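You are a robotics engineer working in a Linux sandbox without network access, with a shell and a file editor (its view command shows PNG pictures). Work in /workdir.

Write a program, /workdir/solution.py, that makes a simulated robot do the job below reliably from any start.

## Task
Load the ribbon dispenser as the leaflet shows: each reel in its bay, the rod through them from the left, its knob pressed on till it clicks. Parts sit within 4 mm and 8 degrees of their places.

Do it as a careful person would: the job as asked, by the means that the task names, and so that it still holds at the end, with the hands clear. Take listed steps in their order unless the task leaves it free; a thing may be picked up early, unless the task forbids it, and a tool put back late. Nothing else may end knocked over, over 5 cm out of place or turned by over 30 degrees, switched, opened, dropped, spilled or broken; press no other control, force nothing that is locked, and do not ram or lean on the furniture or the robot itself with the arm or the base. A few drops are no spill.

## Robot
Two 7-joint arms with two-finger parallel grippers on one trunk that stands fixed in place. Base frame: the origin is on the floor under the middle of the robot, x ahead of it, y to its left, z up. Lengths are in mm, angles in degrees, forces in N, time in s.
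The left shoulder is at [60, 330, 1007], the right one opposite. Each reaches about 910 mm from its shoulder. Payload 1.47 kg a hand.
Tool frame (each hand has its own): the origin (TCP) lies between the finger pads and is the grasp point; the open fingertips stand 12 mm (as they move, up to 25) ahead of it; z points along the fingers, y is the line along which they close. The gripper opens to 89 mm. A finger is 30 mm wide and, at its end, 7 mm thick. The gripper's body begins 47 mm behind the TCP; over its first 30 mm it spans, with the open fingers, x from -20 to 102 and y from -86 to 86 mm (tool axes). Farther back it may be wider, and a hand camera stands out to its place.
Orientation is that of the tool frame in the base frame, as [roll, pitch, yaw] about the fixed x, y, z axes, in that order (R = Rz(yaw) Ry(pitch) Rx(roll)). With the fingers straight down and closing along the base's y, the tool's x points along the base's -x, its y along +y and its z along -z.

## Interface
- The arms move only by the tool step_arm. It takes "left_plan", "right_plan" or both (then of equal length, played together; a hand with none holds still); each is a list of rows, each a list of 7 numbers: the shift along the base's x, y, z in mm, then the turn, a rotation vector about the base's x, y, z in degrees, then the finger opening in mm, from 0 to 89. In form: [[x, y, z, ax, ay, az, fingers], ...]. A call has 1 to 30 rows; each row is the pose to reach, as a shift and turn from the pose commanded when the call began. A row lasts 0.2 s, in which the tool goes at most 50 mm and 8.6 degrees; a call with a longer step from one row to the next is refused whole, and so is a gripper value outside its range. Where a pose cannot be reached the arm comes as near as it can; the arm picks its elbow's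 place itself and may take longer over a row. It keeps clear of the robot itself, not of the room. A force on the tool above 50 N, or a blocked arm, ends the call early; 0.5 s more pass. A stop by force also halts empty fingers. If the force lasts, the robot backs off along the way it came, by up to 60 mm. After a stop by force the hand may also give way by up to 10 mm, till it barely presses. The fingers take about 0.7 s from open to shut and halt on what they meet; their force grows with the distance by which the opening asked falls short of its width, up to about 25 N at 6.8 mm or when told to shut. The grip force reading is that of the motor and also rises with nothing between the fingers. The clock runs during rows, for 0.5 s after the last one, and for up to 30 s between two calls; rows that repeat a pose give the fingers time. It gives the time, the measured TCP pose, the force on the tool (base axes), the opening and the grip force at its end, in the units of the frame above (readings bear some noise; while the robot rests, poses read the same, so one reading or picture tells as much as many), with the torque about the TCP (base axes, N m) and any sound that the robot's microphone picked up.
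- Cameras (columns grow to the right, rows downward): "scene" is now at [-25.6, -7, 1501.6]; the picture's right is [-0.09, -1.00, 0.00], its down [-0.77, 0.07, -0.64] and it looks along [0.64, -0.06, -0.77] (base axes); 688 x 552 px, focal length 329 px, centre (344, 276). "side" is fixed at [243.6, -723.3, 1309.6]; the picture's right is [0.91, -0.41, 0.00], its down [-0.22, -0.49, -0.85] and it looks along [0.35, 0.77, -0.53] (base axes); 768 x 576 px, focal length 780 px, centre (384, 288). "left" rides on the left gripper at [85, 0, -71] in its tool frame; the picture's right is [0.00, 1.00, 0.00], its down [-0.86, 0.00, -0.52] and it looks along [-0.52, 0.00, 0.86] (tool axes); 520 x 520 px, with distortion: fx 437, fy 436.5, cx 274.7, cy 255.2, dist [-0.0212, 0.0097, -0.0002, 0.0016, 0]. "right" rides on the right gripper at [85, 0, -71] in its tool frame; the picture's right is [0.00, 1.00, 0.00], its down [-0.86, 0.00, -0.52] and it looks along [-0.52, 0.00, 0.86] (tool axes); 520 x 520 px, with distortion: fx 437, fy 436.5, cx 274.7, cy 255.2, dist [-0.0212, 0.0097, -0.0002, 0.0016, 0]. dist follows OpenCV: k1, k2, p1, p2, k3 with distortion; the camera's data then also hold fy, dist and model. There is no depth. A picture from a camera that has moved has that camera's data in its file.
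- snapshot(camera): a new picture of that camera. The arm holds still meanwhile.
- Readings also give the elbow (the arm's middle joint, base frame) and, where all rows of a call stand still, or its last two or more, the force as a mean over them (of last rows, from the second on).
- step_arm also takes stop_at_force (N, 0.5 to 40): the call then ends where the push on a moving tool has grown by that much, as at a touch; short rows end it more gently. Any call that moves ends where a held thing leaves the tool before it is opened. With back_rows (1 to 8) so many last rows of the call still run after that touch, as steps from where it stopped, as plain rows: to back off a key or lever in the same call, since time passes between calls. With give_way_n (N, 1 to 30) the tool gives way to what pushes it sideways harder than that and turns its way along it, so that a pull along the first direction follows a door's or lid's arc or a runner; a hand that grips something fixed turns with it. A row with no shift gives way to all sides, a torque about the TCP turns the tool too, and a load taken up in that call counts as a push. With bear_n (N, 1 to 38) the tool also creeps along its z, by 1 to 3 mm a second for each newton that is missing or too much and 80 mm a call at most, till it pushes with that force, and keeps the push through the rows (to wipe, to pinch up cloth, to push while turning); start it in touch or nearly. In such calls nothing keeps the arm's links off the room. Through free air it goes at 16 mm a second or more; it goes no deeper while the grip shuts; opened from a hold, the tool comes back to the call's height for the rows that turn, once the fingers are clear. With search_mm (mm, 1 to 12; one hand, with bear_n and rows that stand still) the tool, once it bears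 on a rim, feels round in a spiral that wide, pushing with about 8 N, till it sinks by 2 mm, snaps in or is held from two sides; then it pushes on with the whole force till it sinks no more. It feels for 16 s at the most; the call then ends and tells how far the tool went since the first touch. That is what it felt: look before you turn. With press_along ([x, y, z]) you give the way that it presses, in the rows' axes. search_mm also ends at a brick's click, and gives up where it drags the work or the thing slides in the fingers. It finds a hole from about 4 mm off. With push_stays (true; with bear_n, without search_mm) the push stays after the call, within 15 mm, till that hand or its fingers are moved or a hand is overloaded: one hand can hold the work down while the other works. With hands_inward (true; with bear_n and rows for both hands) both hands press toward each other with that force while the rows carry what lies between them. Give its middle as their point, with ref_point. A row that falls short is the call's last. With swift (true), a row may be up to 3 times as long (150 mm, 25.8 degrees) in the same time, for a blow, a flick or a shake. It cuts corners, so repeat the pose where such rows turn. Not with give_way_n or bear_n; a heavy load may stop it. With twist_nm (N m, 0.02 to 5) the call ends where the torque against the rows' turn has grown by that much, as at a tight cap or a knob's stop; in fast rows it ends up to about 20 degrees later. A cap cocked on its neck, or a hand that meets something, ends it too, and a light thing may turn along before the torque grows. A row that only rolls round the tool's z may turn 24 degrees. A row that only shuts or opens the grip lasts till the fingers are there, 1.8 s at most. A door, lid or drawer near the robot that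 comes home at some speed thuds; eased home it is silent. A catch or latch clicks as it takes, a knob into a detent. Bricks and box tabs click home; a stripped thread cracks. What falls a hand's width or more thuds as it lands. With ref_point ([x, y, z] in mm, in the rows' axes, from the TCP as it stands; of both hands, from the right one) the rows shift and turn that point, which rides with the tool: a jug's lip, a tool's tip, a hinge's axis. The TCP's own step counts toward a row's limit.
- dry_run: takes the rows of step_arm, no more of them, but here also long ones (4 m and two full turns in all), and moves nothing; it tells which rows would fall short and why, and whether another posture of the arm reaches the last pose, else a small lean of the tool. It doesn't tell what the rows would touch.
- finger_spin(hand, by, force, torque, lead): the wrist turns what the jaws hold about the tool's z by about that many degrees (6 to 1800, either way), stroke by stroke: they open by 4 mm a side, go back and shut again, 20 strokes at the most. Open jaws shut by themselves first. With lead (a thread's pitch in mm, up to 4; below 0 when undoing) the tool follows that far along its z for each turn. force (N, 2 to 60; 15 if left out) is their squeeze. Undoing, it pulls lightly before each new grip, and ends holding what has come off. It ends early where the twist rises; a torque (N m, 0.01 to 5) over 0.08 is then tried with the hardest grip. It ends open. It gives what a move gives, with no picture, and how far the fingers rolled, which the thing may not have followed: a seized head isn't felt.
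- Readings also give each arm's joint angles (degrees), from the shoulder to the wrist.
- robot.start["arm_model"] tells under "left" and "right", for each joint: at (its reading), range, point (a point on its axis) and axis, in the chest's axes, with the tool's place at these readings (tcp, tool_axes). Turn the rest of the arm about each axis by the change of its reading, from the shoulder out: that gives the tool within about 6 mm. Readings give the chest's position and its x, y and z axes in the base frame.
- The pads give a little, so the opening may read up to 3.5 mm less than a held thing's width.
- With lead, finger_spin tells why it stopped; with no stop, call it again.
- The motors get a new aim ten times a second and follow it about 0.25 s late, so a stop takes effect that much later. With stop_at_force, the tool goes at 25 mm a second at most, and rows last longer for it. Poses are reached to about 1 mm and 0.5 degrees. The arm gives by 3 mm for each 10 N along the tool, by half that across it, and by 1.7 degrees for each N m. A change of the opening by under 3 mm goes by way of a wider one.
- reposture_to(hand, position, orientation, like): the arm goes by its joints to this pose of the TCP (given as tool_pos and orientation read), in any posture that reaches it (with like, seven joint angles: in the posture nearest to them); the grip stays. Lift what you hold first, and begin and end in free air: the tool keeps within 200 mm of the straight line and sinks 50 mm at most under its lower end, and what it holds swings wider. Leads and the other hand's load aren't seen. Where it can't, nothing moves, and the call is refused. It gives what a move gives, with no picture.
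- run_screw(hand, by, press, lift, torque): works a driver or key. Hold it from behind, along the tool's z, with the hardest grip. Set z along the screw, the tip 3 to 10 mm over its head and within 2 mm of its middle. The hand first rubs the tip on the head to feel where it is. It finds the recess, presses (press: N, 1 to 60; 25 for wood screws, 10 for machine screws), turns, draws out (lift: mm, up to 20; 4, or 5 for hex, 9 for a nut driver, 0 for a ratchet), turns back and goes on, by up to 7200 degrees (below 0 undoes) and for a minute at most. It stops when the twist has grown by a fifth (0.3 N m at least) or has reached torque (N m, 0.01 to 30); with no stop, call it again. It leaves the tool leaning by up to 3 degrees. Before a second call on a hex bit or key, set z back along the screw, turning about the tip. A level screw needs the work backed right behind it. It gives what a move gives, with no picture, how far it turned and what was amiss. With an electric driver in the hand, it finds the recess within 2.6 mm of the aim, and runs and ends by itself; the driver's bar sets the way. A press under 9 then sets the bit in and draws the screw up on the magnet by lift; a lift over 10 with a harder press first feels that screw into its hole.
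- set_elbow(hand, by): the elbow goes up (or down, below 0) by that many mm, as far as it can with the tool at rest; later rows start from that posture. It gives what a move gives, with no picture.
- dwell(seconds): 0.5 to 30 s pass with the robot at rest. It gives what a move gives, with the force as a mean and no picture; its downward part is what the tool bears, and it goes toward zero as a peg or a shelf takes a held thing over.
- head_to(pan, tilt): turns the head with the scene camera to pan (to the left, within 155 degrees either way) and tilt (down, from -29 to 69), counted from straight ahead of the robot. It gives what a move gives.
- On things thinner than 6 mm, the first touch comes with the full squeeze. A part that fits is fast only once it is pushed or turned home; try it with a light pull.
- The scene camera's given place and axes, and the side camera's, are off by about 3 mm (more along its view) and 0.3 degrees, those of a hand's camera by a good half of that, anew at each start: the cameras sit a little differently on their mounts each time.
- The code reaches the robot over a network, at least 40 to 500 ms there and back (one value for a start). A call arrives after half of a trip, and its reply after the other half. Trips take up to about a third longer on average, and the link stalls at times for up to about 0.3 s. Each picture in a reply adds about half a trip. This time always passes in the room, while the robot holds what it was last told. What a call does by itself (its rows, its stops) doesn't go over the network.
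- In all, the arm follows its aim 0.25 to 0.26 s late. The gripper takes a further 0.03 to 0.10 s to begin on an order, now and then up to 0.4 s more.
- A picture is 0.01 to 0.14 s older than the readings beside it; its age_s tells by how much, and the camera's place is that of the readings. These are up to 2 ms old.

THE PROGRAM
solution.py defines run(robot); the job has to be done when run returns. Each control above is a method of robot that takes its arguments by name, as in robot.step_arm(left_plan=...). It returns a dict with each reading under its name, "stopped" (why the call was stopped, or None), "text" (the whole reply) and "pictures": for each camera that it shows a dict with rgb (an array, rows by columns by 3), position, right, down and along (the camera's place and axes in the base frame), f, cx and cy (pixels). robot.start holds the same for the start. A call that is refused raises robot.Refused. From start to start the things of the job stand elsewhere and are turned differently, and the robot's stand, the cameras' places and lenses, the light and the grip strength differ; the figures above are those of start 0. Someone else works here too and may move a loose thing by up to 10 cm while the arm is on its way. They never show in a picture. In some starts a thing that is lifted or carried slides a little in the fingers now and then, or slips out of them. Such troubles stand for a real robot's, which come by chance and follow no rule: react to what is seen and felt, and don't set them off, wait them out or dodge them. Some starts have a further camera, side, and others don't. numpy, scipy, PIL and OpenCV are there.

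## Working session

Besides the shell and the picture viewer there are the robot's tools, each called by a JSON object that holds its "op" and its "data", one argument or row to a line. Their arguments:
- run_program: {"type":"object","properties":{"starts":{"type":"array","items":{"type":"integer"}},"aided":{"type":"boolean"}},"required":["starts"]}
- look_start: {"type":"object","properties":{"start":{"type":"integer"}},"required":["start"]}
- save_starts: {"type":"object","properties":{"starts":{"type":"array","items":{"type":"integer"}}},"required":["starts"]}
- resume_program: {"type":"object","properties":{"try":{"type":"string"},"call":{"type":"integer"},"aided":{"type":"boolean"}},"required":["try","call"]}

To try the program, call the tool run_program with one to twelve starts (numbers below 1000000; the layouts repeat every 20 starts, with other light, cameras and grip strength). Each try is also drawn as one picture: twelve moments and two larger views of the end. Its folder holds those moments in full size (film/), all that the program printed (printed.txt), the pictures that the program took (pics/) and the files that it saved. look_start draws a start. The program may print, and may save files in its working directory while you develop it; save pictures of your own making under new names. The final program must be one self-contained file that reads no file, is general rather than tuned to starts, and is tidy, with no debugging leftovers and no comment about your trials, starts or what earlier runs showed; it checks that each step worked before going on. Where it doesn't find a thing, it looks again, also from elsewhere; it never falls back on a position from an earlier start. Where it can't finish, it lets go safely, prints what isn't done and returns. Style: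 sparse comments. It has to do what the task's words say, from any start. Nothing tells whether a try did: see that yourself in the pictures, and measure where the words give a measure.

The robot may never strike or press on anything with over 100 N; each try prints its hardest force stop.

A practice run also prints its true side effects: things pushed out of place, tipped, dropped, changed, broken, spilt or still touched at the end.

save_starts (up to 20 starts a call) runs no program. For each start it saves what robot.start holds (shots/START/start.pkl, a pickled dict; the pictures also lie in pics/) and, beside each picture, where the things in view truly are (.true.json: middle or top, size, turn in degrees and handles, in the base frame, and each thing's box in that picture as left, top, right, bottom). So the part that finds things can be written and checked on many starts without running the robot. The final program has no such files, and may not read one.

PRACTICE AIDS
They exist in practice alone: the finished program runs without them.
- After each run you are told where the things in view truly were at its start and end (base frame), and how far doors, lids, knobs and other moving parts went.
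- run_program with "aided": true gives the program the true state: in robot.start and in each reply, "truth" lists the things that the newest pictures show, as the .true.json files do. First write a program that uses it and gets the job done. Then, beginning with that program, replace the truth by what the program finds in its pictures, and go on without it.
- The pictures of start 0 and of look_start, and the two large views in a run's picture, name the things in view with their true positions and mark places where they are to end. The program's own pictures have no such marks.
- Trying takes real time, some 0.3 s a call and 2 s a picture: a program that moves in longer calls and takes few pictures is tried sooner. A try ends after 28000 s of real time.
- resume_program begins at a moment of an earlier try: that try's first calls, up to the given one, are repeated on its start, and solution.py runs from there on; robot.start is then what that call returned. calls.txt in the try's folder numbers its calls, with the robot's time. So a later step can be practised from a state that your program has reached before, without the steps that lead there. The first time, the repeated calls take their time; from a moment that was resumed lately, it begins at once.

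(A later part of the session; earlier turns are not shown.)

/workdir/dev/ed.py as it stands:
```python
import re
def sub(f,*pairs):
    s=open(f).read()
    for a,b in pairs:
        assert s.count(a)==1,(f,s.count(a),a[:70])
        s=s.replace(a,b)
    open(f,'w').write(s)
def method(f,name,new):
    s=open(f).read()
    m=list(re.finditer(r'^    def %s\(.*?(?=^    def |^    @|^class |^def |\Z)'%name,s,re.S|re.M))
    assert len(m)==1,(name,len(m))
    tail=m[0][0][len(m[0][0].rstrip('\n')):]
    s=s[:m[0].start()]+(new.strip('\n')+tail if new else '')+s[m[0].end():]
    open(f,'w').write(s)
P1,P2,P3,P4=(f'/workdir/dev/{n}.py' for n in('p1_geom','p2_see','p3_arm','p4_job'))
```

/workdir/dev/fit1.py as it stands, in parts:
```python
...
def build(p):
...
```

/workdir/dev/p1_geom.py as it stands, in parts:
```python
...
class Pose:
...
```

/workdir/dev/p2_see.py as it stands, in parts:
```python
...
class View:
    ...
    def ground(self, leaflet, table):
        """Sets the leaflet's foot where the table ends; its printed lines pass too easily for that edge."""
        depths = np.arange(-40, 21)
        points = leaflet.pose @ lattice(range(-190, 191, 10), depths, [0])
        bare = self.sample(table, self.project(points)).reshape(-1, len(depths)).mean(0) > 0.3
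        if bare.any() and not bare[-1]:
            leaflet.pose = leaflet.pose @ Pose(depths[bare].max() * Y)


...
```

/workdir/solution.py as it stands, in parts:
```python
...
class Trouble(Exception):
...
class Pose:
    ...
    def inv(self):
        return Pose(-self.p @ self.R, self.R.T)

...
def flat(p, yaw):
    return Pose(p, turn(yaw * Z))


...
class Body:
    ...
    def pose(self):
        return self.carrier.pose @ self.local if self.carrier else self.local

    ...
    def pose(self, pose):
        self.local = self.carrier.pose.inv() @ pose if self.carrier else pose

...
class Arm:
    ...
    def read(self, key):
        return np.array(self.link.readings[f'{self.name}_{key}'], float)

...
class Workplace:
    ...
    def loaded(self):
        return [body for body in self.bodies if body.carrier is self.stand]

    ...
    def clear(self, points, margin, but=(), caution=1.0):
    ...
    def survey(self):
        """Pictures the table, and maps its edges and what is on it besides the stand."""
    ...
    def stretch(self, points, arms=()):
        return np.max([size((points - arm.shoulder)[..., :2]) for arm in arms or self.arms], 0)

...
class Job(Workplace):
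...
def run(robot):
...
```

```bash
cd /workdir; sed -n 470,902p dev/p4_job.py
```

```text
                above = self.points(arm, pose + 5 * Z)
                if arm.reaches(pose, 0.5) and self.fits(body, pose, 0) and self.clear(above, 1):
                    self.travel(arm, pose + 15 * Z)
                    body.laid.append(flat((*body.pose.p[:2], TABLE), body.pose.yaw))
                    return self.let_go(arm, 15)
        self.let_go(arm, self.points(arm, arm.aim)[:, 2].min() - TABLE)

    def stand_place(self, gaps=np.inf):
        """A roomy place for the stand within reach; gaps tells for each cell how far off a stray part would be."""
        room = self.room(CELLS[:, None] + flat((0, 0, 0), -90) @ self.stand.foot).min(1)
        spare = np.minimum(room, gaps - 20)
        worth = (3 * np.minimum(spare, 30) + np.minimum(spare, 70) - 0.2 * size(CELLS - self.stand.pose.p)
                 - 2 * np.maximum(self.stretch(CELLS) - 650, 0) - 1000 * (room < 12))
        return flat(CELLS[worth.argmax()], -90)

    def carry_stand(self, place):
        """Brings the stand to a place; tells whether there was a grip for that."""
        stand, family = self.stand, [self.stand, *self.loaded()]
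        goals = place, flat(place.p, stand.pose.yaw + wrap(place.yaw - stand.pose.yaw) / 3)
        for (opening, caution, shift), goal, tilt, arm, end in itertools.product(
                ((89, 1, 0), (76, 0.2, 0), (76, 0.2, 22), (76, 0.2, -22)), goals, (0, 15, -15),
                self.nearest(stand.pose.p), (180, 0)):
            grip, hand = Pose((shift, 0, 43), tool(end, tilt)), hand_points(opening)
            if all(arm.reaches(pose @ grip + up * Z, spare) and self.clear(pose @ grip @ hand, 5, family, caution)
                   for pose in (stand.pose, goal) for up, spare in ((0, 0.8), (75, 0.4))):
                break
        else:
            return False
        self.park(self.other(arm))
        arm.opening, target = opening, goal @ grip
        self.travel(arm, stand.pose @ grip + 75 * Z)
        self.follow(stand, self.snap(arm))
        arm.move(stand.pose @ grip + 35 * Z)
        if not arm.feel(-35 * Z, 5, 4):
            raise Trouble('the fingers met something at the stand')
        arm.settle(stand.pose @ grip, 1.0)
        arm.take(stand, 60)
        way = arm.path(arm.aim, target)
        lift = 8 if min(self.room(pose @ stand.local @ stand.foot).min() for pose in way) > 10 else 75
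        if all(self.clear(self.points(arm, pose + lift * Z), 3) for pose in way):
            arm.move(arm.aim + lift * Z, target + lift * Z, target + 8 * Z)
        else:
            self.travel(arm, target + 8 * Z)
        self.let_go(arm, 8)
        stand.drop()
        return True

    def make_room(self, body, needed):
        """Moves the stand away from a part that lies on the table too close beside it."""
        points = body.pose @ body.shape.skin
        gap = self.off_stand(points).min()
        if gap < needed and body.bottom < TABLE + 7:
            gaps = self.off_stand(points + (self.stand.pose.p - CELLS)[:, None]).min(1)
            place = self.stand_place(gaps)
            dev_print('make_room', gap, place.p - self.stand.pose.p, gaps[size(CELLS - place.p).argmin()])  #DEV
            if gaps[size(CELLS - place.p).argmin()] > gap + 10 and self.carry_stand(place):
                raise Trouble(f'the {body.name} lay too close to the stand')

    def roll_out(self, body):
        """Rolls a part away from what it lies against, if shut fingertips can get on top of it."""
        if abs(body.pose.axis[2]) > 0.3 or body.bottom > TABLE + (16 if body is self.knob else 7):
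            return
        middle, across = body.pose.p, unit(np.cross(Z, body.pose.axis))
        way = max(across, -across, key=lambda way: self.room(middle + 3 * body.radius * way))
        for tilt, arm, end in itertools.product((20, 30, 10, 0), self.nearest(middle), (0, 180)):
            R = turn(tilt * np.cross(Z, way)) @ tool(heading(way) + end)
            pose = Pose(middle - (body.radius + fingertip(0)) * R[:, 2] - 5 * way, R)
            if all(arm.reaches(there, 0.4) and self.clear(there @ hand_points(0), 1, [body], 0.2)
                   for there in (pose, pose + 30 * way, self.raised(arm, pose))):
                break
        else:
            return
        arm.fingers(0)
        self.travel(arm, pose @ Pose(-12 * Z))
        arm.settle(pose @ Pose(-12 * Z), 1.0)
        dev_print('roll', tilt, arm.name, end, way)  #DEV
        if arm.feel(15 * R[:, 2], 2.5, 1):
            return self.withdraw(arm)
        arm.play([arm.aim + step * way for step in range(1, 31)], bear_n=4)
        arm.aim, self.tried, self.met = arm.pose, [], []
        self.withdraw(arm)
        raise Trouble(f'the {body.name} had to be rolled clear')

    def grasp(self, body, arms, uses):
        """Takes a part for one of its uses or, failing that, in a way that lets it be laid down better."""
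        view = self.examine(body, arms[0])
        if len(self.met) > 3:
            self.roll_out(body)
        origin, resorts = body.pose, {arm: self.resorts(body, arm) for arm in self.nearest(body.pose.p)}
        direct = [(arm, body.holds[0], uses) for arm in arms]
        good, poor = ([(arm, hold, resorts[arm][n]) for n in kinds for hold in body.holds for arm in resorts]
                      for kinds in ((0, 1), (2, 3, 4)))
        likely = sorted(direct + good, key=lambda way: len(self.tried) > 1 and way[1] == body.holds[0])
        for ways, body.cramped in itertools.product((likely, poor), (False, True)):
            for arm, body.hold, way in ways:
                if self.pick(arm, body, view, way):
                    arm.origin = origin if way is uses and abs(origin.axis[2]) < 0.12 else None
                    return
        self.tried, self.met = [], []
        self.make_room(body, 45)
        self.roll_out(body)
        self.make_room(body, 80)
        body.local = None
        raise Trouble(f'no hand can grip the {body.name}')

    def fetch(self, body, arms, uses):
        """Has one of arms hold a part for one of its uses, if need be by way of the table; gives both."""
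        for _ in range(4):
            self.grasp(body, arms, uses)
            arm = body.carrier
            direct = arm in arms and body.hold == body.holds[0]
            for margin, (n, pose) in itertools.product((1.9, 0.3), enumerate(uses(body.local) if direct else [])):
                if arm.reaches(pose, 0.5) and self.fits(body, pose, margin):
                    return arm, n
            self.unload(arm)
        raise Trouble(f'the {body.name} cannot be turned the right way')

    def examine(self, body, hand):
        """Finds a part and those beside it."""
        self.survey()
        arm, view = self.locate(body, hand)
        for part in (*self.reels, self.knob):
            if part is not body and not part.carrier and not self.search(part, view, body.pose.p):
                if part.local and view.shows(part.pose.p[None], part)[0]:
                    part.local = None
        self.make_room(body, 5)
        if body is self.knob:
            self.sight_knob(arm, view)
        return view

    def sight_knob(self, arm, view):
        """Looks at the knob's ends in turn, till one shows well enough to tell which it is."""
        knob = self.knob
        for flip in (0, 180, 0):
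            pose = knob.pose
            close = self.look(arm, pose.p, pose.yaw + flip + 180 * (arm.sense * pose.axis[1] >= 0), 190, 48)
            if self.search(knob, close, pose.p):
                if size(pose.p - knob.pose.p) > 14:
                    raise Trouble('the knob is not where it was')
                fit([knob], [view, close])
                self.face_knob(close)
                if abs(knob.pose.axis @ close.pose.R[:, 2]) > 0.4 and close.shows(close.face(knob, 4), knob).all():
                    return

    def face_knob(self, view):
        """Tells the knob's two ends apart; gives whether they were the other way round."""
        knob = self.knob
        wrong = (view.hole(knob) > 0) != (knob.pose.axis @ (view.pose.p - knob.pose.p) > 0)
        if wrong:
            knob.pose = knob.pose @ flat((0, 0, 0), 180)
        dev_note(f'hole {view.hole(knob):.2f}', knob, view)  #DEV
        return wrong


class Job(Workplace):
    def prepare(self):
        for arm in self.arms:
            arm.fingers(89)
            arm.straighten()
        for pan, tilt in ((0, 52), (-12, 46), (12, 58)):
            self.link('head_to', pan=pan, tilt=tilt)
            self.survey()
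            spots = self.overview.spots(self.stand, self.middle, 350, 2) + [self.middle]
            if any(self.overview.find_leaflet(self.leaflet, spot + 150 * X) for spot in spots):
                dev_note('leaflet', self.leaflet, self.overview)  #DEV
                balance(self.leaflet, [self.overview])
                self.survey()
                spots = self.overview.spots(self.stand, self.leaflet.pose.p, 350, 1)
                if spots:
                    self.stand.pose = flat((*spots[0][:2], TABLE), -90)
                    return
        raise Trouble('the stand and its leaflet were not found')

    def handy(self):
        stand = self.stand
        return stand.level and abs(wrap(stand.pose.yaw + 90)) < 20 and self.stretch(stand.pose.p) < 715

    def set_stand(self):
        """Sets the stand flat where both hands reach it, with its left end to the left."""
        stand = self.stand
        self.calibrate(self.nearest(stand.pose.p)[0])
        self.survey()
        if not self.handy() or self.room(stand.pose @ stand.foot).min() < 15:
            if not self.carry_stand(self.stand_place()):
                for part in (*self.reels, self.rod, self.knob):
                    if part.local and not part.carrier:
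                        self.locate(part)
                raise Trouble('no hand can carry the stand')
            if not any(arm.camera.rough for arm in self.arms):
                self.verify()
        for arm in self.arms:
            self.calibrate(arm)
            if not self.handy():
                raise Trouble('the stand is not flat in its working place')

    def refit(self, arm):
        """Measures the held part and the stand in one new picture."""
        view = self.snap(arm)
        self.measure_load(arm, view)
        self.follow(self.stand, view)
        return view

    def load_reel(self, reel):
        stand, outward = self.stand, reel.place.p[0] / 33

        def seats(grip):
            return [placing(grip, stand.pose @ reel.place.p + Z, side * np.sign(grip.axis[0]) * stand.pose.axis)
                    for side in (-1, 1)]

        def seat():
            self.refit(arm)
            self.check_grip(arm, seats(reel.local)[side] + 5 * Z)
            return seats(reel.local)[side]

        def enters(aside):
            pose, along = seat(), stand.pose.axis
            for height, depth in ((21, 3), (18, 3.5)):
                arm.settle(pose + height * Z + (aside + 0.6 * outward) * along, 0.9, along)
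                if not arm.feel(-depth * Z, 3, 0.5):
                    arm.move(arm.pose + 4 * Z)
                    return False
            return True

        arm, side = self.fetch(reel, self.arms[::-1], seats)
        self.travel(arm, seats(reel.local)[side] + 62 * Z)
        arm.settle(seat() + 50 * Z + -2.2 * outward * stand.pose.axis, 1.0)
        if not arm.feel(-27 * Z, 3, 3):
            raise Trouble(f'the {reel.name} met something over its bay')
        if not any(map(enters, (0, 0.9, -0.9, 0, 1.8, -1.8))):
            raise Trouble(f'the {reel.name} does not go into its bay')
        if arm.feel(-10 * Z, 4, 1.5):
            arm.feel(-6 * Z, 2.5, 0.6)
        arm.release(stand)
        arm.move(arm.aim + 75 * Z)
        self.verify(arm)

    def seated(self, part, view):
        part.local = part.place
        seen = self.track(part, view)
        askew = between(part.local.axis, part.place.axis)
        dev_note(f'verify {askew:.1f}', part, view)  #DEV
        home = seen and size(part.local.p - part.place.p) < 3.5 and askew < 6
        if home:
            # Its seat fixes a part's axis better than one picture does.
            part.local = Pose(part.local.p, part.place.R)
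        return home

    def verify(self, hand=None):
        """Finds the stand anew and checks what it holds; a part that is amiss in three views counts as loose."""
        doubtful = self.loaded()[-1:] if self.rod in self.loaded() else self.loaded()
        if self.rod.local and not self.rod.carrier and self.threaded(self.rod) > 0:
            # A rod that hangs halfway in levers the reels up till it is drawn out.
            doubtful = []
        for side in range(3):
            view = self.locate(self.stand, hand, side)[1]
            doubtful = [part for part in doubtful if not self.seated(part, view)]
            if not doubtful or not self.stand.level:
                return
        for part in doubtful:
            part.ride(None)
        raise Trouble('not in place: ' + ', '.join(part.name for part in doubtful))

    def entered(self, grip, depth, droop=0.0):
        """The tool pose that has the rod so far into the stand, with its head level with the holes."""
        return placing(grip, self.on_axis(depth - WALL - TIP), self.stand.pose.R @ turn(droop * Y) @ X)

    def sight_rod(self):
        """Brings the rod before the left wall, and measures it there from above and from the side."""
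        stand, rod, arm = self.stand, self.rod, self.left
        self.travel(arm, self.entered(rod.local, -18) + 20 * Z, alone=False)
        self.measure_load(arm, self.snap(arm))
        self.check_grip(arm, self.entered(rod.local, HOME - 2))
        sweep = [self.entered(rod.local, depth) + up * Z for depth in (-18, 60, HOME) for up in (0, 25)]
        self.follow(stand, self.look(self.right, self.on_axis(-70, 45), stand.pose.yaw + 145, 310, 38, sweep))
        self.travel(arm, self.entered(rod.local, -18), alone=False)
        own, view = self.snap(arm), self.snap(self.right)
        self.measure_load(arm, own)
        self.follow(stand, view)
        droops = [Pose(rod.pose.p, turn(pitch * arm.pose.R[:, 1]) @ rod.pose.R) for pitch in range(-6, 7, 2)]
        self.likeliest(rod, droops, [own, view])
        dev_note('rod', rod, own, view)  #DEV
        if min(own.match(rod), view.match(rod)) < rod.sure:
            raise Trouble('the views of the rod disagree')

    def push_rod(self, droop):
        """Pushes the rod into each wall and reel in turn; tells whether it got home."""
        stand, rod, arm = self.stand, self.rod, self.left
        arm.settle(self.entered(rod.local, -6, droop), 0.5)
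        for depth in (8, 19, 42, 80, 107, HOME):
            arm.feel((depth - self.threaded(rod)) * stand.pose.axis, 9, 2.5)
            view = self.snap(self.right)
            self.likeliest(stand, [stand.pose + pushed * stand.pose.axis for pushed in (0, 5, 10)], [view])
            self.follow(stand, view)
            dev_print('pushed', depth, round(self.threaded(rod), 1), arm.read('mean force'), arm.read('moment'))  #DEV
            if self.threaded(rod) < depth - 4:
                return False
            arm.settle(self.entered(rod.local, self.threaded(rod), droop), 0.8)
            if depth == 80:
                # Loose for a moment, the rod lines itself up with the holes.
                arm.fingers(rod.width + 10)
                arm.fingers(0)
        return True

    def thread_rod(self):
        rod, arm = self.rod, self.left
        self.fetch(rod, [arm], lambda grip: [self.entered(grip, HOME + 2)] if grip.axis[0] > 0 else [])
        for droop in (0.5, 1.3, -0.3, 2.0, -1.0):
            self.sight_rod()
            if self.push_rod(droop):
                break
            self.withdraw(arm)
            if not arm.load:
                raise Trouble('the rod is stuck')
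        else:
            raise Trouble('the rod does not go through')
        arm.release(self.stand)
        self.withdraw(arm)
        if not self.seated(rod, self.snap(self.right)):
            self.verify(self.right)

    def back_rod(self):
        """Sets the left hand's shut fingertips against the rod's head."""
        arm, along = self.left, self.stand.pose.axis
        stop = Pose(R=turn(self.stand.pose.R @ (-30 * Y)) @ tool(self.stand.pose.yaw + 90))
        finger = (0, 7 * np.sign(stop.R[:, 1] @ along), fingertip(0))
        stop.p = self.on_axis(-WALL - 2 * SHOULDER - 9) - stop.R @ finger
        arm.fingers(0)
        self.travel(arm, stop, alone=False)
        arm.settle(stop, 1.0)
        arm.feel(9.5 * along, 2.5, 1)

    def press_knob(self):
        stand, knob, arm = self.stand, self.knob, self.right

        def off_wall(grip, gap):
            return placing(grip, self.on_axis(WALL + 12 + gap, knob.place.p[2]), -stand.pose.axis)

        def lookout():
            """The pose before the wall, tipped back as far as the camera needs to see past the reels."""
            pose = off_wall(knob.local, 30)
            centre, low = pose @ knob.local.p, max(0, between(pose.axis, Z) - 90)
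            return Pose(centre, turn(low * pose.R[:, 1])) @ (pose + -centre)

        def slides(aside):
            arm.move(lookout())
            self.refit(arm)
            before = off_wall(knob.local, 21) + stand.pose.R @ aside
            arm.settle(before, 0.5)
            if arm.feel(-11 * stand.pose.axis, 4, 1):
                return True
            arm.move(before)
            return False

        self.fetch(knob, [arm], lambda grip: [off_wall(grip, -2)] if grip.axis[0] > 0 else [])
        self.travel(arm, lookout() + 15 * Z)
        if self.face_knob(self.refit(arm)):
            raise Trouble('the knob is held the wrong way round')
        self.check_grip(arm, off_wall(knob.local, 1))
        self.travel(arm, lookout())
        self.back_rod()
        along, self.link.clicked = stand.pose.axis, False
        if not any(slides(1.6 * aside) for aside in (0 * Z, -Z, Z, -Y, Y)):
            raise Trouble('the knob does not slide onto the rod')
        for _ in range(14):
            if self.link.clicked or size(arm.read('ft_force')) > 22:
                break
            arm.feel(-2 * along, 20, 0.7)
        arm.relax()
        self.left.move(self.left.aim + -12 * along)
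        for hand in self.arms:
            self.withdraw(hand)
        if knob.carrier is not stand:
            raise Trouble('the knob is not fast')
        self.verify(arm)

    def draw_out(self, arm):
        if arm.load is self.stand:
            self.unload(arm)
            self.stand.drop()
        self.withdraw(arm)

    def recover(self):
        """Draws the hands out, empties them and looks at the stand again."""
        for arm in self.arms:
            with contextlib.suppress(Trouble):
                arm.relax()
        for step, arm in itertools.product((self.draw_out, self.untwist, self.unload), self.arms):
            step(arm)
        if self.stand.local:
            self.verify()

    def remaining(self):
        """The steps that are still to do, in their order."""
        steps = [('finding the stand', self.prepare, self.stand.local),
                 ('setting the stand', self.set_stand, not any(arm.camera.rough for arm in self.arms) and self.handy())]
        steps += [(f'loading the {reel.name}', functools.partial(self.load_reel, reel), reel in self.loaded())
                  for reel in self.reels]
        steps += [('threading the rod', self.thread_rod, self.rod in self.loaded()),
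                  ('pressing the knob on', self.press_knob, self.knob in self.loaded())]
        return [(name, step) for name, step, done in steps if not done and not steps[-1][2]]

    def work(self):
        failures, shaken = collections.Counter(), False
        while shaken or self.remaining():
            name, step = (self.remaining() + [('checking', None)])[0]
            try:
                (self.recover if shaken else step)()
                shaken = False
            except FAULTS as trouble:
                print(f'While {name}: {trouble}.')
                dev_trouble(trouble)  #DEV
                failures[name], self.setbacks, shaken = failures[name] + 1, self.setbacks + 1, True
                if failures[name] > 9 or self.misses > 2:
                    raise

    def leave(self):
        """Empties and parks the hands, as far as that can be done."""
        for step, arm in itertools.product((self.draw_out, self.park), self.arms):
            with contextlib.suppress(*FAULTS):
                step(arm)


def run(robot):
    job = Job(robot)
    dev_start(job)  #DEV
    try:
        job.work()
        print('The dispenser is loaded.')
    except FAULTS as trouble:
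        undone = ', '.join(name for name, _ in job.remaining()) or 'the last check'
        print(f'Stopped, since {trouble}. Not done: {undone}.')
    job.leave()
    dev_end(job)  #DEV
```

```bash
cd /workdir/dev; python - <<'E'
from ed import *
sub(P2,("leaflet.pose = leaflet.pose @ Pose(depths[bare].max() * Y)","leaflet.pose = leaflet.pose @ Pose((depths[bare].max() - 5) * Y)"))
E
sed -n 225,235p p2_see.py; cat exp8.py; cat build.py; cat p0_dev.py; ls
```

```text
        return self.choose(leaflet, guesses, 3, 0.4)

    def ground(self, leaflet, table):
        """Sets the leaflet's foot where the table ends; its printed lines pass too easily for that edge."""
        depths = np.arange(-40, 21)
        points = leaflet.pose @ lattice(range(-190, 191, 10), depths, [0])
        bare = self.sample(table, self.project(points)).reshape(-1, len(depths)).mean(0) > 0.3
        if bare.any() and not bare[-1]:
            leaflet.pose = leaflet.pose @ Pose((depths[bare].max() - 5) * Y)


import sys,subprocess
subprocess.run(['python','/workdir/dev/build.py'])
open('/workdir/solution.py','a').write('''
RNG = np.random.default_rng(int(time.time() * 1000) % 2 ** 31); DONE = collections.Counter(); REST = []
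_call = dev_call
def dev_call(control, args, r):
    _call(control, args, r)
    REST.extend(t for t in r.get('truth') or [] if t['name'] == 'rod rest')
def beside(self, body, arm):
    rest = flat((*REST[-1]['centre'][:2], TABLE), REST[-1]['yaw'])
    for _ in range(500):
        if body is self.rod:
            side = RNG.choice([-1, -1, 1]); gap = RNG.uniform(1.5, 9)
            place = rest @ flat((RNG.uniform(-75, -50), side * (61 + gap), 0), -side * RNG.uniform(0, 9))
        else:
            side = RNG.choice([-1, 1])
            place = rest @ flat((RNG.uniform(20, 75), side * RNG.uniform(64, 70), 0), 180 + RNG.uniform(-12, 12))
        space, self.space = self.space, lambda points: np.full(len(points), 99)
        lays = self.lays(body, [place], 0, body.local); del self.space
        if lays and arm.reaches(lays[0], 0.5) and self.fits(body, lays[0], 2) and self.clear(self.points(arm, lays[0] + 5 * Z), 1) and self.off_edge.reshape(self.distances.shape)[cell(place.p)] > 25: break
    else:
        print('no place'); return
    self.travel(arm, lays[0] + 15 * Z); self.let_go(arm, 15)
    raise Trouble('laid beside the board')
_thread, _press = Job.thread_rod, Job.press_knob
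def thread_rod(self):
    if DONE['rod'] < 1:
        self.fetch(self.rod, [self.left], lambda grip: [self.entered(grip, HOME + 2)] if grip.axis[0] > 0 else [])
        DONE['rod'] += 1
        beside(self, self.rod, self.left)
    _thread(self)
def press_knob(self):
    if DONE['knob'] < 1:
        self.fetch(self.knob, [self.right], lambda grip: [placing(grip, self.on_axis(WALL + 10, 51), -self.stand.pose.axis)] if grip.axis[0] > 0 else [])
        DONE['knob'] += 1
        beside(self, self.knob, self.right)
    _press(self)
Job.thread_rod, Job.press_knob = thread_rod, press_knob
''')
import sys,re
final='final' in sys.argv
out=''
for f in('p1_geom','p2_see','p3_arm','p4_job'):
    s=open(f'/workdir/dev/{f}.py').read()
    s=''.join(l for l in s.splitlines(True) if '#IMPORT' not in l and not(final and '#DEV' in l))
    out+=s.strip('\n')+'\n\n\n'
out=out.rstrip('\n')+'\n'
if not final: out+=f"\nSTOP_AT_TROUBLE={'stop' in sys.argv}\nCHECKS={'checks' in sys.argv}\n"+open('/workdir/dev/p0_dev.py').read()
out=re.sub(r'\n{4,}','\n\n\n',out)
open('/workdir/solution.py','w').write(out); compile(out,'solution.py','exec'); print(len(out.splitlines()),'lines')


import pickle, time, json
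np.set_printoptions(suppress=True, linewidth=250, precision=2)
class DEV: log = open('log.txt', 'w'); n = 0; k = 0; truth = None; click = False; job = None; t0 = time.process_time(); stop = STOP_AT_TROUBLE
def dev_print(*a): print(*a, file=DEV.log, flush=True)
def dev_start(job): DEV.job = job
def dev_clicked(): return DEV.click
def dev_call(control, args, r):
    DEV.n += 1
    if r.get('truth'): DEV.truth = r['truth']
    extra = {k: v for k, v in r.items() if k in ('sound', 'sounds') or not (k.startswith(('left', 'right', 'chest', 'head')) or k in ('stopped', 'text', 'time_s', 'pictures', 'truth'))}
    if 'click' in r['text']: DEV.click = True
    if control == 'step_arm':
        for h in ('left', 'right'):
            if h + '_plan' in args:
                p = args[h + '_plan']
                dev_print(f"  {DEV.n} {r['time_s']} {h} n{len(p)}", np.array(p[-1]).round(1), args.get('stop_at_force', ''), '->', r[h + '_tool_pos'], 'F', r.get(h + '_mean force', r[h + '_ft_force']), 'gap', r[h + '_finger_gap'], 'J', np.round(r[h + '_joint angles']).astype(int)[[2, 3, 6]], r['stopped'] or '', extra or '')
    elif control != 'dwell' or extra: dev_print(f"  {DEV.n} {r.get('time_s')} {control}", args.get('camera', ''), extra or '', f'cpu {time.process_time() - DEV.t0:.0f}')
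    if control == 'dwell': DEV.read = {k: v for k, v in r.items() if k not in ('pictures', 'truth')}
    if control == 'snapshot' and hasattr(DEV, 'read'):
        DEV.read['F'] = 0
        json.dump({'read': DEV.read, 'truth': r.get('truth')}, open(f'read{DEV.n:03d}.json', 'w'), default=lambda a: np.asarray(a).tolist())
def dev_truth(b):
    for t in DEV.truth or []:
        n = t['name']
        if 'reel' in n: n = {18: 'red', 34: 'pink', 26: 'purple'}[t['size'][2]] + ' reel'
        if {'ribbon dispenser stand': 'stand', 'dispenser rod': 'rod', 'rod knob': 'knob'}.get(n, n) == b.name: return t['centre'], t['yaw'], t['tilt']
def dev_note(what, body, *views):
    P = body.pose
    dev_print(what, body.name, P.p, f'yaw {P.yaw:.2f} pitch {np.degrees(np.arcsin(P.axis[2])):.2f}', 'match', np.array([v.match(body) for v in views]), ('local', body.local.p, np.degrees(body.local.axis)) if body.carrier else '', dev_truth(body) or '')
    for v in views[:2]:
        im = cv2.resize(v.rgb.astype(np.uint8), None, fx=2, fy=2, interpolation=cv2.INTER_CUBIC)
        for q in v.outline(body, P)[1]: cv2.circle(im, tuple(np.round(q * 2 + .5).astype(int).tolist()), 1, (0, 0, 255) if body.name in ('stand', 'leaflet', 'rod') else (255, 255, 0), -1)
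        DEV.k += 1
        cv2.imwrite(f'o{DEV.n:03d}_{DEV.k:03d}_{what.split()[0]}_{body.name.split()[0]}.jpg', im[..., ::-1])
def dev_image(name, a): cv2.imwrite(f'o{DEV.n:03d}_{name}.png', cv2.resize(np.clip(a[::-1, ::-1] * 2 + 60 * (a[::-1, ::-1] > 0), 0, 255).astype(np.uint8), None, fx=3, fy=3, interpolation=cv2.INTER_NEAREST))
def dev_check(job, arm, *bodies):
    if not CHECKS: return
    v = job.snap(arm); old = [b.local for b in bodies]
    for b in bodies: fit([b], [v], (4, 3, 2)); dev_note('check', b, v)
    dev_print('rel', bodies[1].pose.inv() @ bodies[0].pose.p)
    for b, o in zip(bodies, old): b.local = o
def dev_trouble(t):
    dev_print('TROUBLE', t)
    if DEV.stop: raise SystemError(str(t))
def dev_end(job):
    for b in job.loaded(): dev_print('END', b.name, b.local.p)
base.py
build.py
cal0.pkl
chaos.py
chaos2.py
chk.py
ed.py
exp1.py
exp2.py
exp3.py
exp4.py
exp5.py
exp6.py
exp7.py
exp8.py
fit1.py
fit2.py
fit3.py
fit4.py
fitdims.py
h.py
l.py
m.py
p0_dev.py
p1_geom.py
p2_see.py
p3_arm.py
p4_job.py
par1.pkl
par2.pkl
resume.py
sum.py
t1.py
t10.py
t11.py
t12.py
t13.py
t14.py
t15.py
t16.py
t17.py
t18.py
t19.py
t2.py
t20.py
t21.py
t22.py
t23.py
t24.py
t25.py
t26.py
t27.py
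t28.py
t29.py
t3.py
t30.py
t31.py
t32.py
t33.py
t34.py
t35.py
t36.py
t37.py
t38.py
t39.py
t4.py
t40.py
t41.py
t42.py
t43.py
t44.py
t45.py
t46.py
t47.py
t48.py
t49.py
t5.py
t50.py
t51.py
t52.py
t53.py
t54.py
t55.py
t56.py
t6.py
t7.py
t8.py
t9.py
tu.py
u.py
```

```bash
cd /workdir/dev; cat p3_arm.py; sed -n 150,326p p1_geom.py
```

```text
from p2_see import *  #IMPORT


def tool(yaw, tilt=0.0):
    """Fingers down with the camera toward yaw; tilt raises the camera's side."""
    return turn(yaw * Z) @ turn(-tilt * Y) @ np.diag([1.0, -1, -1])


def placing(grip, point, direction):
    """The tool pose that sets a part, held at grip, on point with its axis along direction."""
    tilt = wrap(2 * heading(grip.axis[::2])) / 2 if abs(grip.axis[1]) < 0.7 else 0
    R = tool(heading(direction) - heading(tool(0, tilt) @ grip.axis), tilt)
    R = swing(R @ grip.axis, direction) @ R
    return Pose(point - R @ grip.p, R)


def camera_pose(picture):
    axes = np.c_[picture['right'], picture['down'], picture['along']]
    return Pose(picture['position'], Rotation.from_matrix(axes).as_matrix())


class Link:
    """Calls the robot, keeps its latest readings and listens for a click."""

    def __init__(self, robot):
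        self.robot, self.readings, self.clicked = robot, robot.start, False

    def __call__(self, control, **arguments):
        try:
            reply = getattr(self.robot, control)(**arguments)
        except self.robot.Refused as refusal:
            raise Trouble(f'{control} was refused: {refusal}')
        if control != 'snapshot':
            self.readings = reply
        self.clicked |= any(sound in str(reply.get('heard')) for sound in ('snap', 'click'))
        dev_call(control, arguments, reply)  #DEV
        return reply


class Arm:
    def __init__(self, link, name):
        self.link, self.name = link, name
        self.sense = 1 if name == 'right' else -1
        start = link.readings
        self.model = {key: np.array(value) for key, value in start['arm_model'][name].items()}
        self.chest = np.array(start['chest position'])
        self.shoulder = self.chest + self.model['point'][0]
        self.rest = Pose((350, -430 * self.sense, TABLE + 290), tool(70 * self.sense))
        self.camera = Camera(rough=True)
        self.mount = self.pose.inv() @ camera_pose(link('snapshot', camera=name)['pictures'][name])
        self.aim, self.opening, self.load, self.width, self.origin = self.pose, 89, None, 0, None

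    def read(self, key):
        return np.array(self.link.readings[f'{self.name}_{key}'], float)

    @property
    def pose(self):
        return Pose(self.read('tool_pos'), Rotation.from_euler('xyz', self.read('orientation'), True).as_matrix())

    @property
    def gap(self):
        return float(self.read('finger_gap'))

    @property
    def touches(self):
        return size(self.read('ft_force')) > 2.2

    @property
    def twisted(self):
        joints, (low, high) = self.read('joint angles'), self.model['range'].T
        return abs(joints[2]) > 60 or np.minimum(joints - low, high - joints).min() < 4

    def forward(self, joints):
        model, link, points, axes = self.model, Pose(self.chest), [], []
        for axis, point, angle in zip(unit(model['axis']), model['point'], joints - model['at']):
            points.append(link @ point)
            axes.append(link.R @ axis)
            R = turn(axis * angle)
            link = link @ Pose(point - R @ point, R)
        return link @ Pose(model['tcp'], model['tool_axes'].T), np.array(points), np.array(axes)

    def posture(self, goal):
        """Joint angles for goal with the elbow up, or None."""
        bearing = heading(goal.p - self.shoulder)
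        joints = np.array([self.sense * bearing, 25, 0, 100, 0, 55, self.sense * wrap(bearing - goal.yaw)])
        for _ in range(25):
            pose, points, axes = self.forward(joints)
            miss = pose.step_to(goal) * np.repeat([1, 3.5], 3)
            if size(miss) < 1:
                joints[6] = wrap(joints[6])
                return joints
            J = np.c_[np.radians(np.cross(axes, pose.p - points)), 3.5 * axes].T
            J[:, 2] = 0
            change = np.linalg.solve(J.T @ J + 0.03 * np.eye(7), J.T @ miss)
            joints += change * min(1, 20 / np.abs(change).max())
        return None

    def reaches(self, goal, spare=1.0):
        wrist = goal @ (-150 * Z) - self.shoulder
        joints, (low, high) = self.posture(goal + 15 * spare * unit(wrist)), self.model['range'].T
        return joints is not None and np.minimum(joints - low, high - joints).min() > 18 * spare

    def spin(self, pose, wrist=0.0):
        """The tool's yaw, counted so that the last joint never has to pass its stop."""
        middle = heading(pose.p - self.shoulder) - self.sense * wrist
        return middle + wrap(heading(np.cross(Z, pose.R[:, 1])) - middle)

    def path(self, start, goal, speed=28.0):
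        first = self.spin(start, self.read('joint angles')[6] if start is self.aim else 0)
        spin = self.spin(goal) - first
        if size(goal.p - start.p) < 80 and abs(wrap(spin)) < 15:
            spin = wrap(spin)
        upright = turn(-first * Z) @ start.R
        lean = angles(turn(-(first + spin) * Z) @ goal.R @ upright.T)
        n = int(max(size(goal.p - start.p) / speed, (abs(spin) + size(lean)) / 5.3)) + 1
        t = np.arange(1, n + 1) / n
        return [Pose(start.p + (goal.p - start.p) * s, turn((first + spin * s) * Z) @ turn(lean * s) @ upright)
                for s in t - 0.09 * np.sin(2 * np.pi * t)]

    def play(self, poses, **stops):
        """Runs through poses; tells whether it got to their end."""
        while poses:
            part, poses = poses[:30], poses[30:]
            rows = [[*map(float, self.aim.step_to(pose)), self.opening] for pose in part]
            stopped = self.link('step_arm', **{f'{self.name}_plan': rows}, **stops)['stopped']
            miss = part[-1].step_to(self.pose)
            short = size(miss[:3]) > 12 or size(miss[3:]) > 4
            self.aim = self.pose if stopped or short else part[-1]
            if stopped or short:
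                if self.load:
                    self.link('dwell', seconds=0.5)
                    self.check_load()
                return False
        return True

    def move(self, *goals):
        poses = [self.aim]
        for goal in goals:
            if size(poses[-1].step_to(goal)) > 0.5:
                poses += self.path(poses[-1], goal, 22 if self.load else 28)
        if not self.play(poses[1:] + poses[-1:] * 2):
            raise Trouble(f'the {self.name} arm was stopped on its way')
        self.aim = self.aim.nudged(0.5 * self.aim.step_to(self.pose))
        self.check_load()

    def settle(self, goal, within, across=np.zeros(3)):
        """Corrects the pose while the hand is free; along the direction across it has to be twice as exact."""
        for _ in range(8):
            miss = self.pose.step_to(goal)
            if self.touches or max(np.abs(miss[:3]).max(), 2 * abs(miss[:3] @ across), 1.6 * size(miss[3:])) < within:
                break
            if size(miss) > 6:
                self.move(goal)
            elif not self.play([self.aim.nudged(0.7 * miss)] * 2):
                raise Trouble(f'the {self.name} arm was stopped')

    def feel(self, shift, force=3.0, speed=2.0):
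        """A straight move that ends at a touch; tells whether it went all the way."""
        n = int(size(shift) / speed) + 1
        free = self.play([self.aim + shift * i / n for i in range(1, n + 1)], stop_at_force=force)
        self.check_load()
        return free

    def relax(self):
        """Takes back any push that the hand exerts."""
        self.play([self.pose] * 3)
        self.check_load()

    def fingers(self, opening):
        self.opening = opening
        if abs(self.gap - opening) > 2:
            self.play([self.aim] * 3)

    def take(self, body, width):
        self.fingers(0)
        if abs(self.gap - width) > 4:
            self.fingers(min(89, width + 22))
            raise Trouble(f'the fingers missed the {body.name}')
        body.ride(self)
        self.load, self.width, self.origin = body, self.gap, None

    def release(self, carrier=None):
        body, self.load = self.load, None
        body.ride(carrier)
        self.fingers(min(89, int(self.width) + 20))

    def check_load(self):
        if self.load and self.gap < max(self.width - 8, self.width / 2):
            body = self.load
            self.release()
            body.drop()
            raise Trouble(f'the {body.name} slipped out of the fingers')

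    def straighten(self):
        """Takes the rest pose with the elbow up."""
        orientation = Rotation.from_matrix(self.rest.R).as_euler('xyz', True)
        self.link('reposture_to', hand=self.name, position=self.rest.p.tolist(),
                  orientation=orientation.tolist(), like=self.posture(self.rest).tolist())
        self.aim = self.pose
            for p, q in ((a[i - 1], a[i]), (b[i - 1], b[i]), (a[i], b[i])):
                if max(p[2], q[2]) > 0:
                    self.line(p, q)

    def box(self, x0, x1, y0, y1, z0, z1, edges=True):
        self.prism(x0, x1, [(y0, z0), (y1, z0), (y1, z1), (y0, z1)], edges)

    def lathe(self, profile, rings):
        self.solid(np.vstack([self.ring(x, r, n=20)[0] for x, r in profile]))
        self.cones += list(zip(profile, profile[1:]))
        for i in rings:
            self.add(*self.ring(*profile[i]))

    def edges(self, eye):
        """Fixed edges, and the outlines of round surfaces as seen from eye."""
        points, tangents = [self.points], [self.tangents]
        for (x0, r0), (x1, r1) in self.cones:
            c = (r0 + (eye[0] - x0) * (r1 - r0) / (x1 - x0)) / (size(eye[1:]) + 1e-9)
            if abs(c) < 1:
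                for t in np.arctan2(eye[2], eye[1]) + np.array([-1, 1]) * np.arccos(c):
                    out = np.array([0, np.cos(t), np.sin(t)])
                    a, b = x0 * X + r0 * out, x1 * X + r1 * out
                    points.append(self.spread(a, b))
                    tangents.append(np.broadcast_to(unit(b - a), points[-1].shape))
        return np.vstack(points), np.vstack(tangents)

    def hides(self, eye, points, grow=-0.25):
        hidden = np.zeros(len(points), bool)
        for planes in self.solids:
            start = planes[:, :3] @ eye + planes[:, 3] - grow
            rate = (points - eye) @ planes[:, :3].T + 1e-9
            t = -start / rate
            hidden |= np.where(rate < 0, t, 0).max(1) < np.where(rate > 0, t, 1).min(1)
        return hidden

    def distance(self, points):
        return min((points @ s[:, :3].T + s[:, 3]).max(1).min() for s in self.solids)


class Body:
    """A thing of the job; one that is held or loaded rides with its carrier."""

    level, half, tilt, sure, berth, height = False, 11.0, 10, 0.42, 0.0, 50.0
    headings = 20, 50, -10, 90, -50, -90, 130, 170, -160, -130

    def __init__(self, name, step):
        self.name, self.shape = name, Shape(step)
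        self.local, self.carrier, self.hold, self.cramped, self.laid = None, None, None, False, []

    @property
    def pose(self):
        return self.carrier.pose @ self.local if self.carrier else self.local

    @pose.setter
    def pose(self, pose):
        self.local = self.carrier.pose.inv() @ pose if self.carrier else pose

    @property
    def held(self):
        return bool(self.carrier) and (not isinstance(self.carrier, Body) or self.carrier.held)

    @property
    def holds(self):
        return Hold(0, self.half, round(2 * self.radius), False), Hold(0, 0.7 * self.radius, round(2 * self.half), True)

    @property
    def width(self):
        return self.hold.width

    @property
    def bottom(self):
        return (self.pose @ self.shape.corners)[:, 2].min()

    def ride(self, carrier):
        pose, self.carrier = self.pose, carrier
        self.pose = pose

    def drop(self):
        x, y, z = self.pose.p
        self.pose = flat((x, y, TABLE if self.level else min(z, TABLE + HOLE)), self.pose.yaw)


class Stand(Body):
    level, radius, middle, sure, height, tint = True, 45.0, 25.0, 0.35, 75.0, (0.21, -0.33, 0.09, 0.13)

    def __init__(self):
        super().__init__('stand', 2.5)
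        s = self.shape
        s.box(-68, 68, -42, 42, 0, 13)
        for side, divider in ((-1, -23.3), (1, 15.35)):
            s.box(side * 44.5, side * WALL, -19.8, 19.8, 13, 67.7)
            rail = [(9.2, 13), (30, 13), (30, 35.3), (26.1, 35.3), (9.2, 21.1)]
            s.prism(-44.4, 44.4, np.array(rail) * (side, 1))
            s.box(divider - 1.4, divider + 1.4, -30, 30, 13, 41.7)
            for x in (44.5, WALL):
                s.add(*s.ring(side * x, 5.8, HOLE))
        self.foot = lattice(np.linspace(-68, 68, 9), np.linspace(-42, 42, 5), [0])
        s.skin = np.r_[lattice(np.linspace(-62, 62, 9), [-36, 36], [11]),
                       lattice([-51, 51], [-14, 0, 14], [25, 66])]

    def lies(self):
        return [(turn(yaw * Z), [0.0]) for yaw in range(0, 360, 6)]

    def drop(self):
        self.level = True
        super().drop()


class Leaflet(Body):
    level, radius, middle, berth, tint = True, 130.0, 130.0, 11.0, (0.04, -0.08, 0.1, 0.12)

    def __init__(self):
        super().__init__('leaflet', 8.0)
        s = self.shape
        s.prism(-210, 210, [(0, 0), (143, 265), (195, 265), (195, 0)], edges=False)
        face = [(-209, 0, 1), (-209, 143, 265), (209, 143, 265), (209, 0, 1)]
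        for i in range(4):
            s.line(face[i - 1], face[i])
        s.skin = np.array([(x, 143 * t, 265 * t) for x, t in lattice(np.linspace(-195, 195, 9), [0.04, 0.45, 0.95])])


class Reel(Body):
    radius, middle, perch, sunk, berth, height = REEL, 35.0, 32.0, 17.0, 1.2, 74.0

    def __init__(self, name, width, bay, tint):
        super().__init__(name, 2.5)
        self.half, self.place, self.tint = width / 2, Pose((bay, 0, SEAT)), tint
        s, inner = self.shape, self.half - 1.5
        for side in (-1, 1):
            s.lathe(sorted([(side * self.half, REEL), (side * inner, REEL)]), [0, 1])
            for r in (5.7, 8.8, 16):
                s.add(*s.ring(side * self.half, r))
        s.lathe([(-inner, 24.2), (inner, 24.2)], [0, 1])
        s.skin = np.vstack([s.ring(x * inner, 22, n=12)[0] for x in (-1, 0, 1)])

    def lies(self):
        rolling = [(turn(yaw * Z), [27, 38, 50, 64, 92]) for yaw in range(0, 180, 10)]
        leaning = [(turn(yaw * Z) @ turn(pitch * Y), [30, 48, 66, 84])
                   for yaw in range(0, 360, 20) for pitch in (25, 55)]
        return rolling + leaning + [(turn(90 * Y), self.half + np.array([0, 12, 24, 42, 66]))]


class Rod(Body):
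    radius, middle, perch, sunk, tint, tilt = KNOB, 22.0, 23.0, 1.5, (0.03, -0.05, 0.06, 0.08), 20
    place, headings = Pose((-WALL - SHOULDER, 0, HOLE - 0.5)), (-90, -60, -120, -30, -150, 90, 60, 120)
    holds = Hold(0, 11, 22, False), Hold(62, 20, 8, False), Hold(112, 12, 8, False)

    def __init__(self):
        super().__init__('rod', 2.5)
        s = self.shape
        s.lathe([(-12, 7.8), (-9.3, KNOB), (9.3, KNOB), (SHOULDER, 7.8)], [0, 1, 2, 3])
        s.lathe([(SHOULDER, SHAFT), (TIP - 6.4, SHAFT), (TIP, 1.8)], [])
        s.add(*s.ring(TIP, 1.8, n=16))
        s.skin = np.r_[s.ring(-6, 7, n=6)[0], s.ring(6, 7, n=6)[0], np.outer(np.linspace(20, 130, 12), X)]
        s.moat = np.r_[lattice(np.linspace(25, 125, 6), [-9, 9], [0]), lattice([-6, 6], [-16, 16], [0])]

    def lies(self):
        slopes = ((1.5, [12, 26, 51]), (-14, [12]), (12, [36]))
        return [(turn(yaw * Z) @ turn(pitch * Y), heights) for yaw in range(0, 360, 3) for pitch, heights in slopes]


class Knob(Body):
    """Its hole opens toward its x."""

    radius, middle, perch, sunk, sure, tint = KNOB, 20.0, 16.0, 6.0, 0.36, (-0.68, -0.03, 0.2, 0.1)
    place = flat((WALL + 13.5, 0, HOLE - 0.7), 180)

    def __init__(self):
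        super().__init__('knob', 1.5)
        s = self.shape
        s.lathe([(-12, 8.1), (-9.1, KNOB), (9.1, KNOB), (12, 8.1)], [0, 1, 2, 3])
        s.skin = np.r_[s.ring(-8, 8.5, n=8)[0], s.ring(8, 8.5, n=8)[0]]

    def lies(self):
        rolling = [(turn(yaw * Z), [11, 23, 51]) for yaw in range(0, 180, 15)]
        leaning = [(turn(yaw * Z) @ turn(45 * Y), [14]) for yaw in range(0, 360, 20)]
        return rolling + leaning + [(turn(90 * Y), [12, 22])]
```

```bash
cd /workdir/dev; cat > exp9.py <<'E'
import sys,subprocess
subprocess.run(['python','/workdir/dev/build.py'])
s=open('/workdir/solution.py').read()
old="((89, 1, 0), (76, 0.2, 0), (76, 0.2, 22), (76, 0.2, -22))"
assert old in s
s=s.replace(old,"GRIPS")
s+='''
ALL = ((89, 1, 0), (76, 0.2, 0), (76, 0.2, 22), (76, 0.2, -22)); GRIPS = list(ALL)
RNG = np.random.default_rng(int(time.time() * 1000) % 2 ** 31); DONE = collections.Counter()
WHEN = RNG.integers(0, 3)
def shove(self):
    self.survey()
    stand = self.stand
    back = self.leaflet.pose.R @ Y
    aside = RNG.uniform(-40, 40) * (self.leaflet.pose.R @ X)
    GRIPS[:] = [ALL[2 + RNG.integers(2)]]
    try:
        for d in range(150, 20, -5):
            place = flat(stand.pose.p + d * back + aside, self.leaflet.pose.yaw)
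            if self.clear(place @ stand.shape.corners, 3, [stand, *self.loaded()], 0) and self.carry_stand(place):
                print('shoved', d, GRIPS, place.p, self.leaflet.pose.inv() @ place.p, self.stretch(place.p))
                break
    finally:
        GRIPS[:] = ALL
    DONE['force'] = 1
    raise Trouble('stand shoved')
_load, _handy, _carry = Job.load_reel, Job.handy, Job.carry_stand
def load_reel(self, reel):
    if not DONE['shove'] and len(self.loaded()) == WHEN:
        DONE['shove'] = 1
        shove(self)
    _load(self, reel)
def handy(self): return _handy(self) and not DONE['force']
def carry_stand(self, place):
    ok = _carry(self, place)
    if ok: DONE['force'] = 0
    return ok
Job.load_reel, Job.handy, Job.carry_stand = load_reel, handy, carry_stand
'''
open('/workdir/solution.py','w').write(s)
E
python exp9.py
```

```text
1790 lines
```

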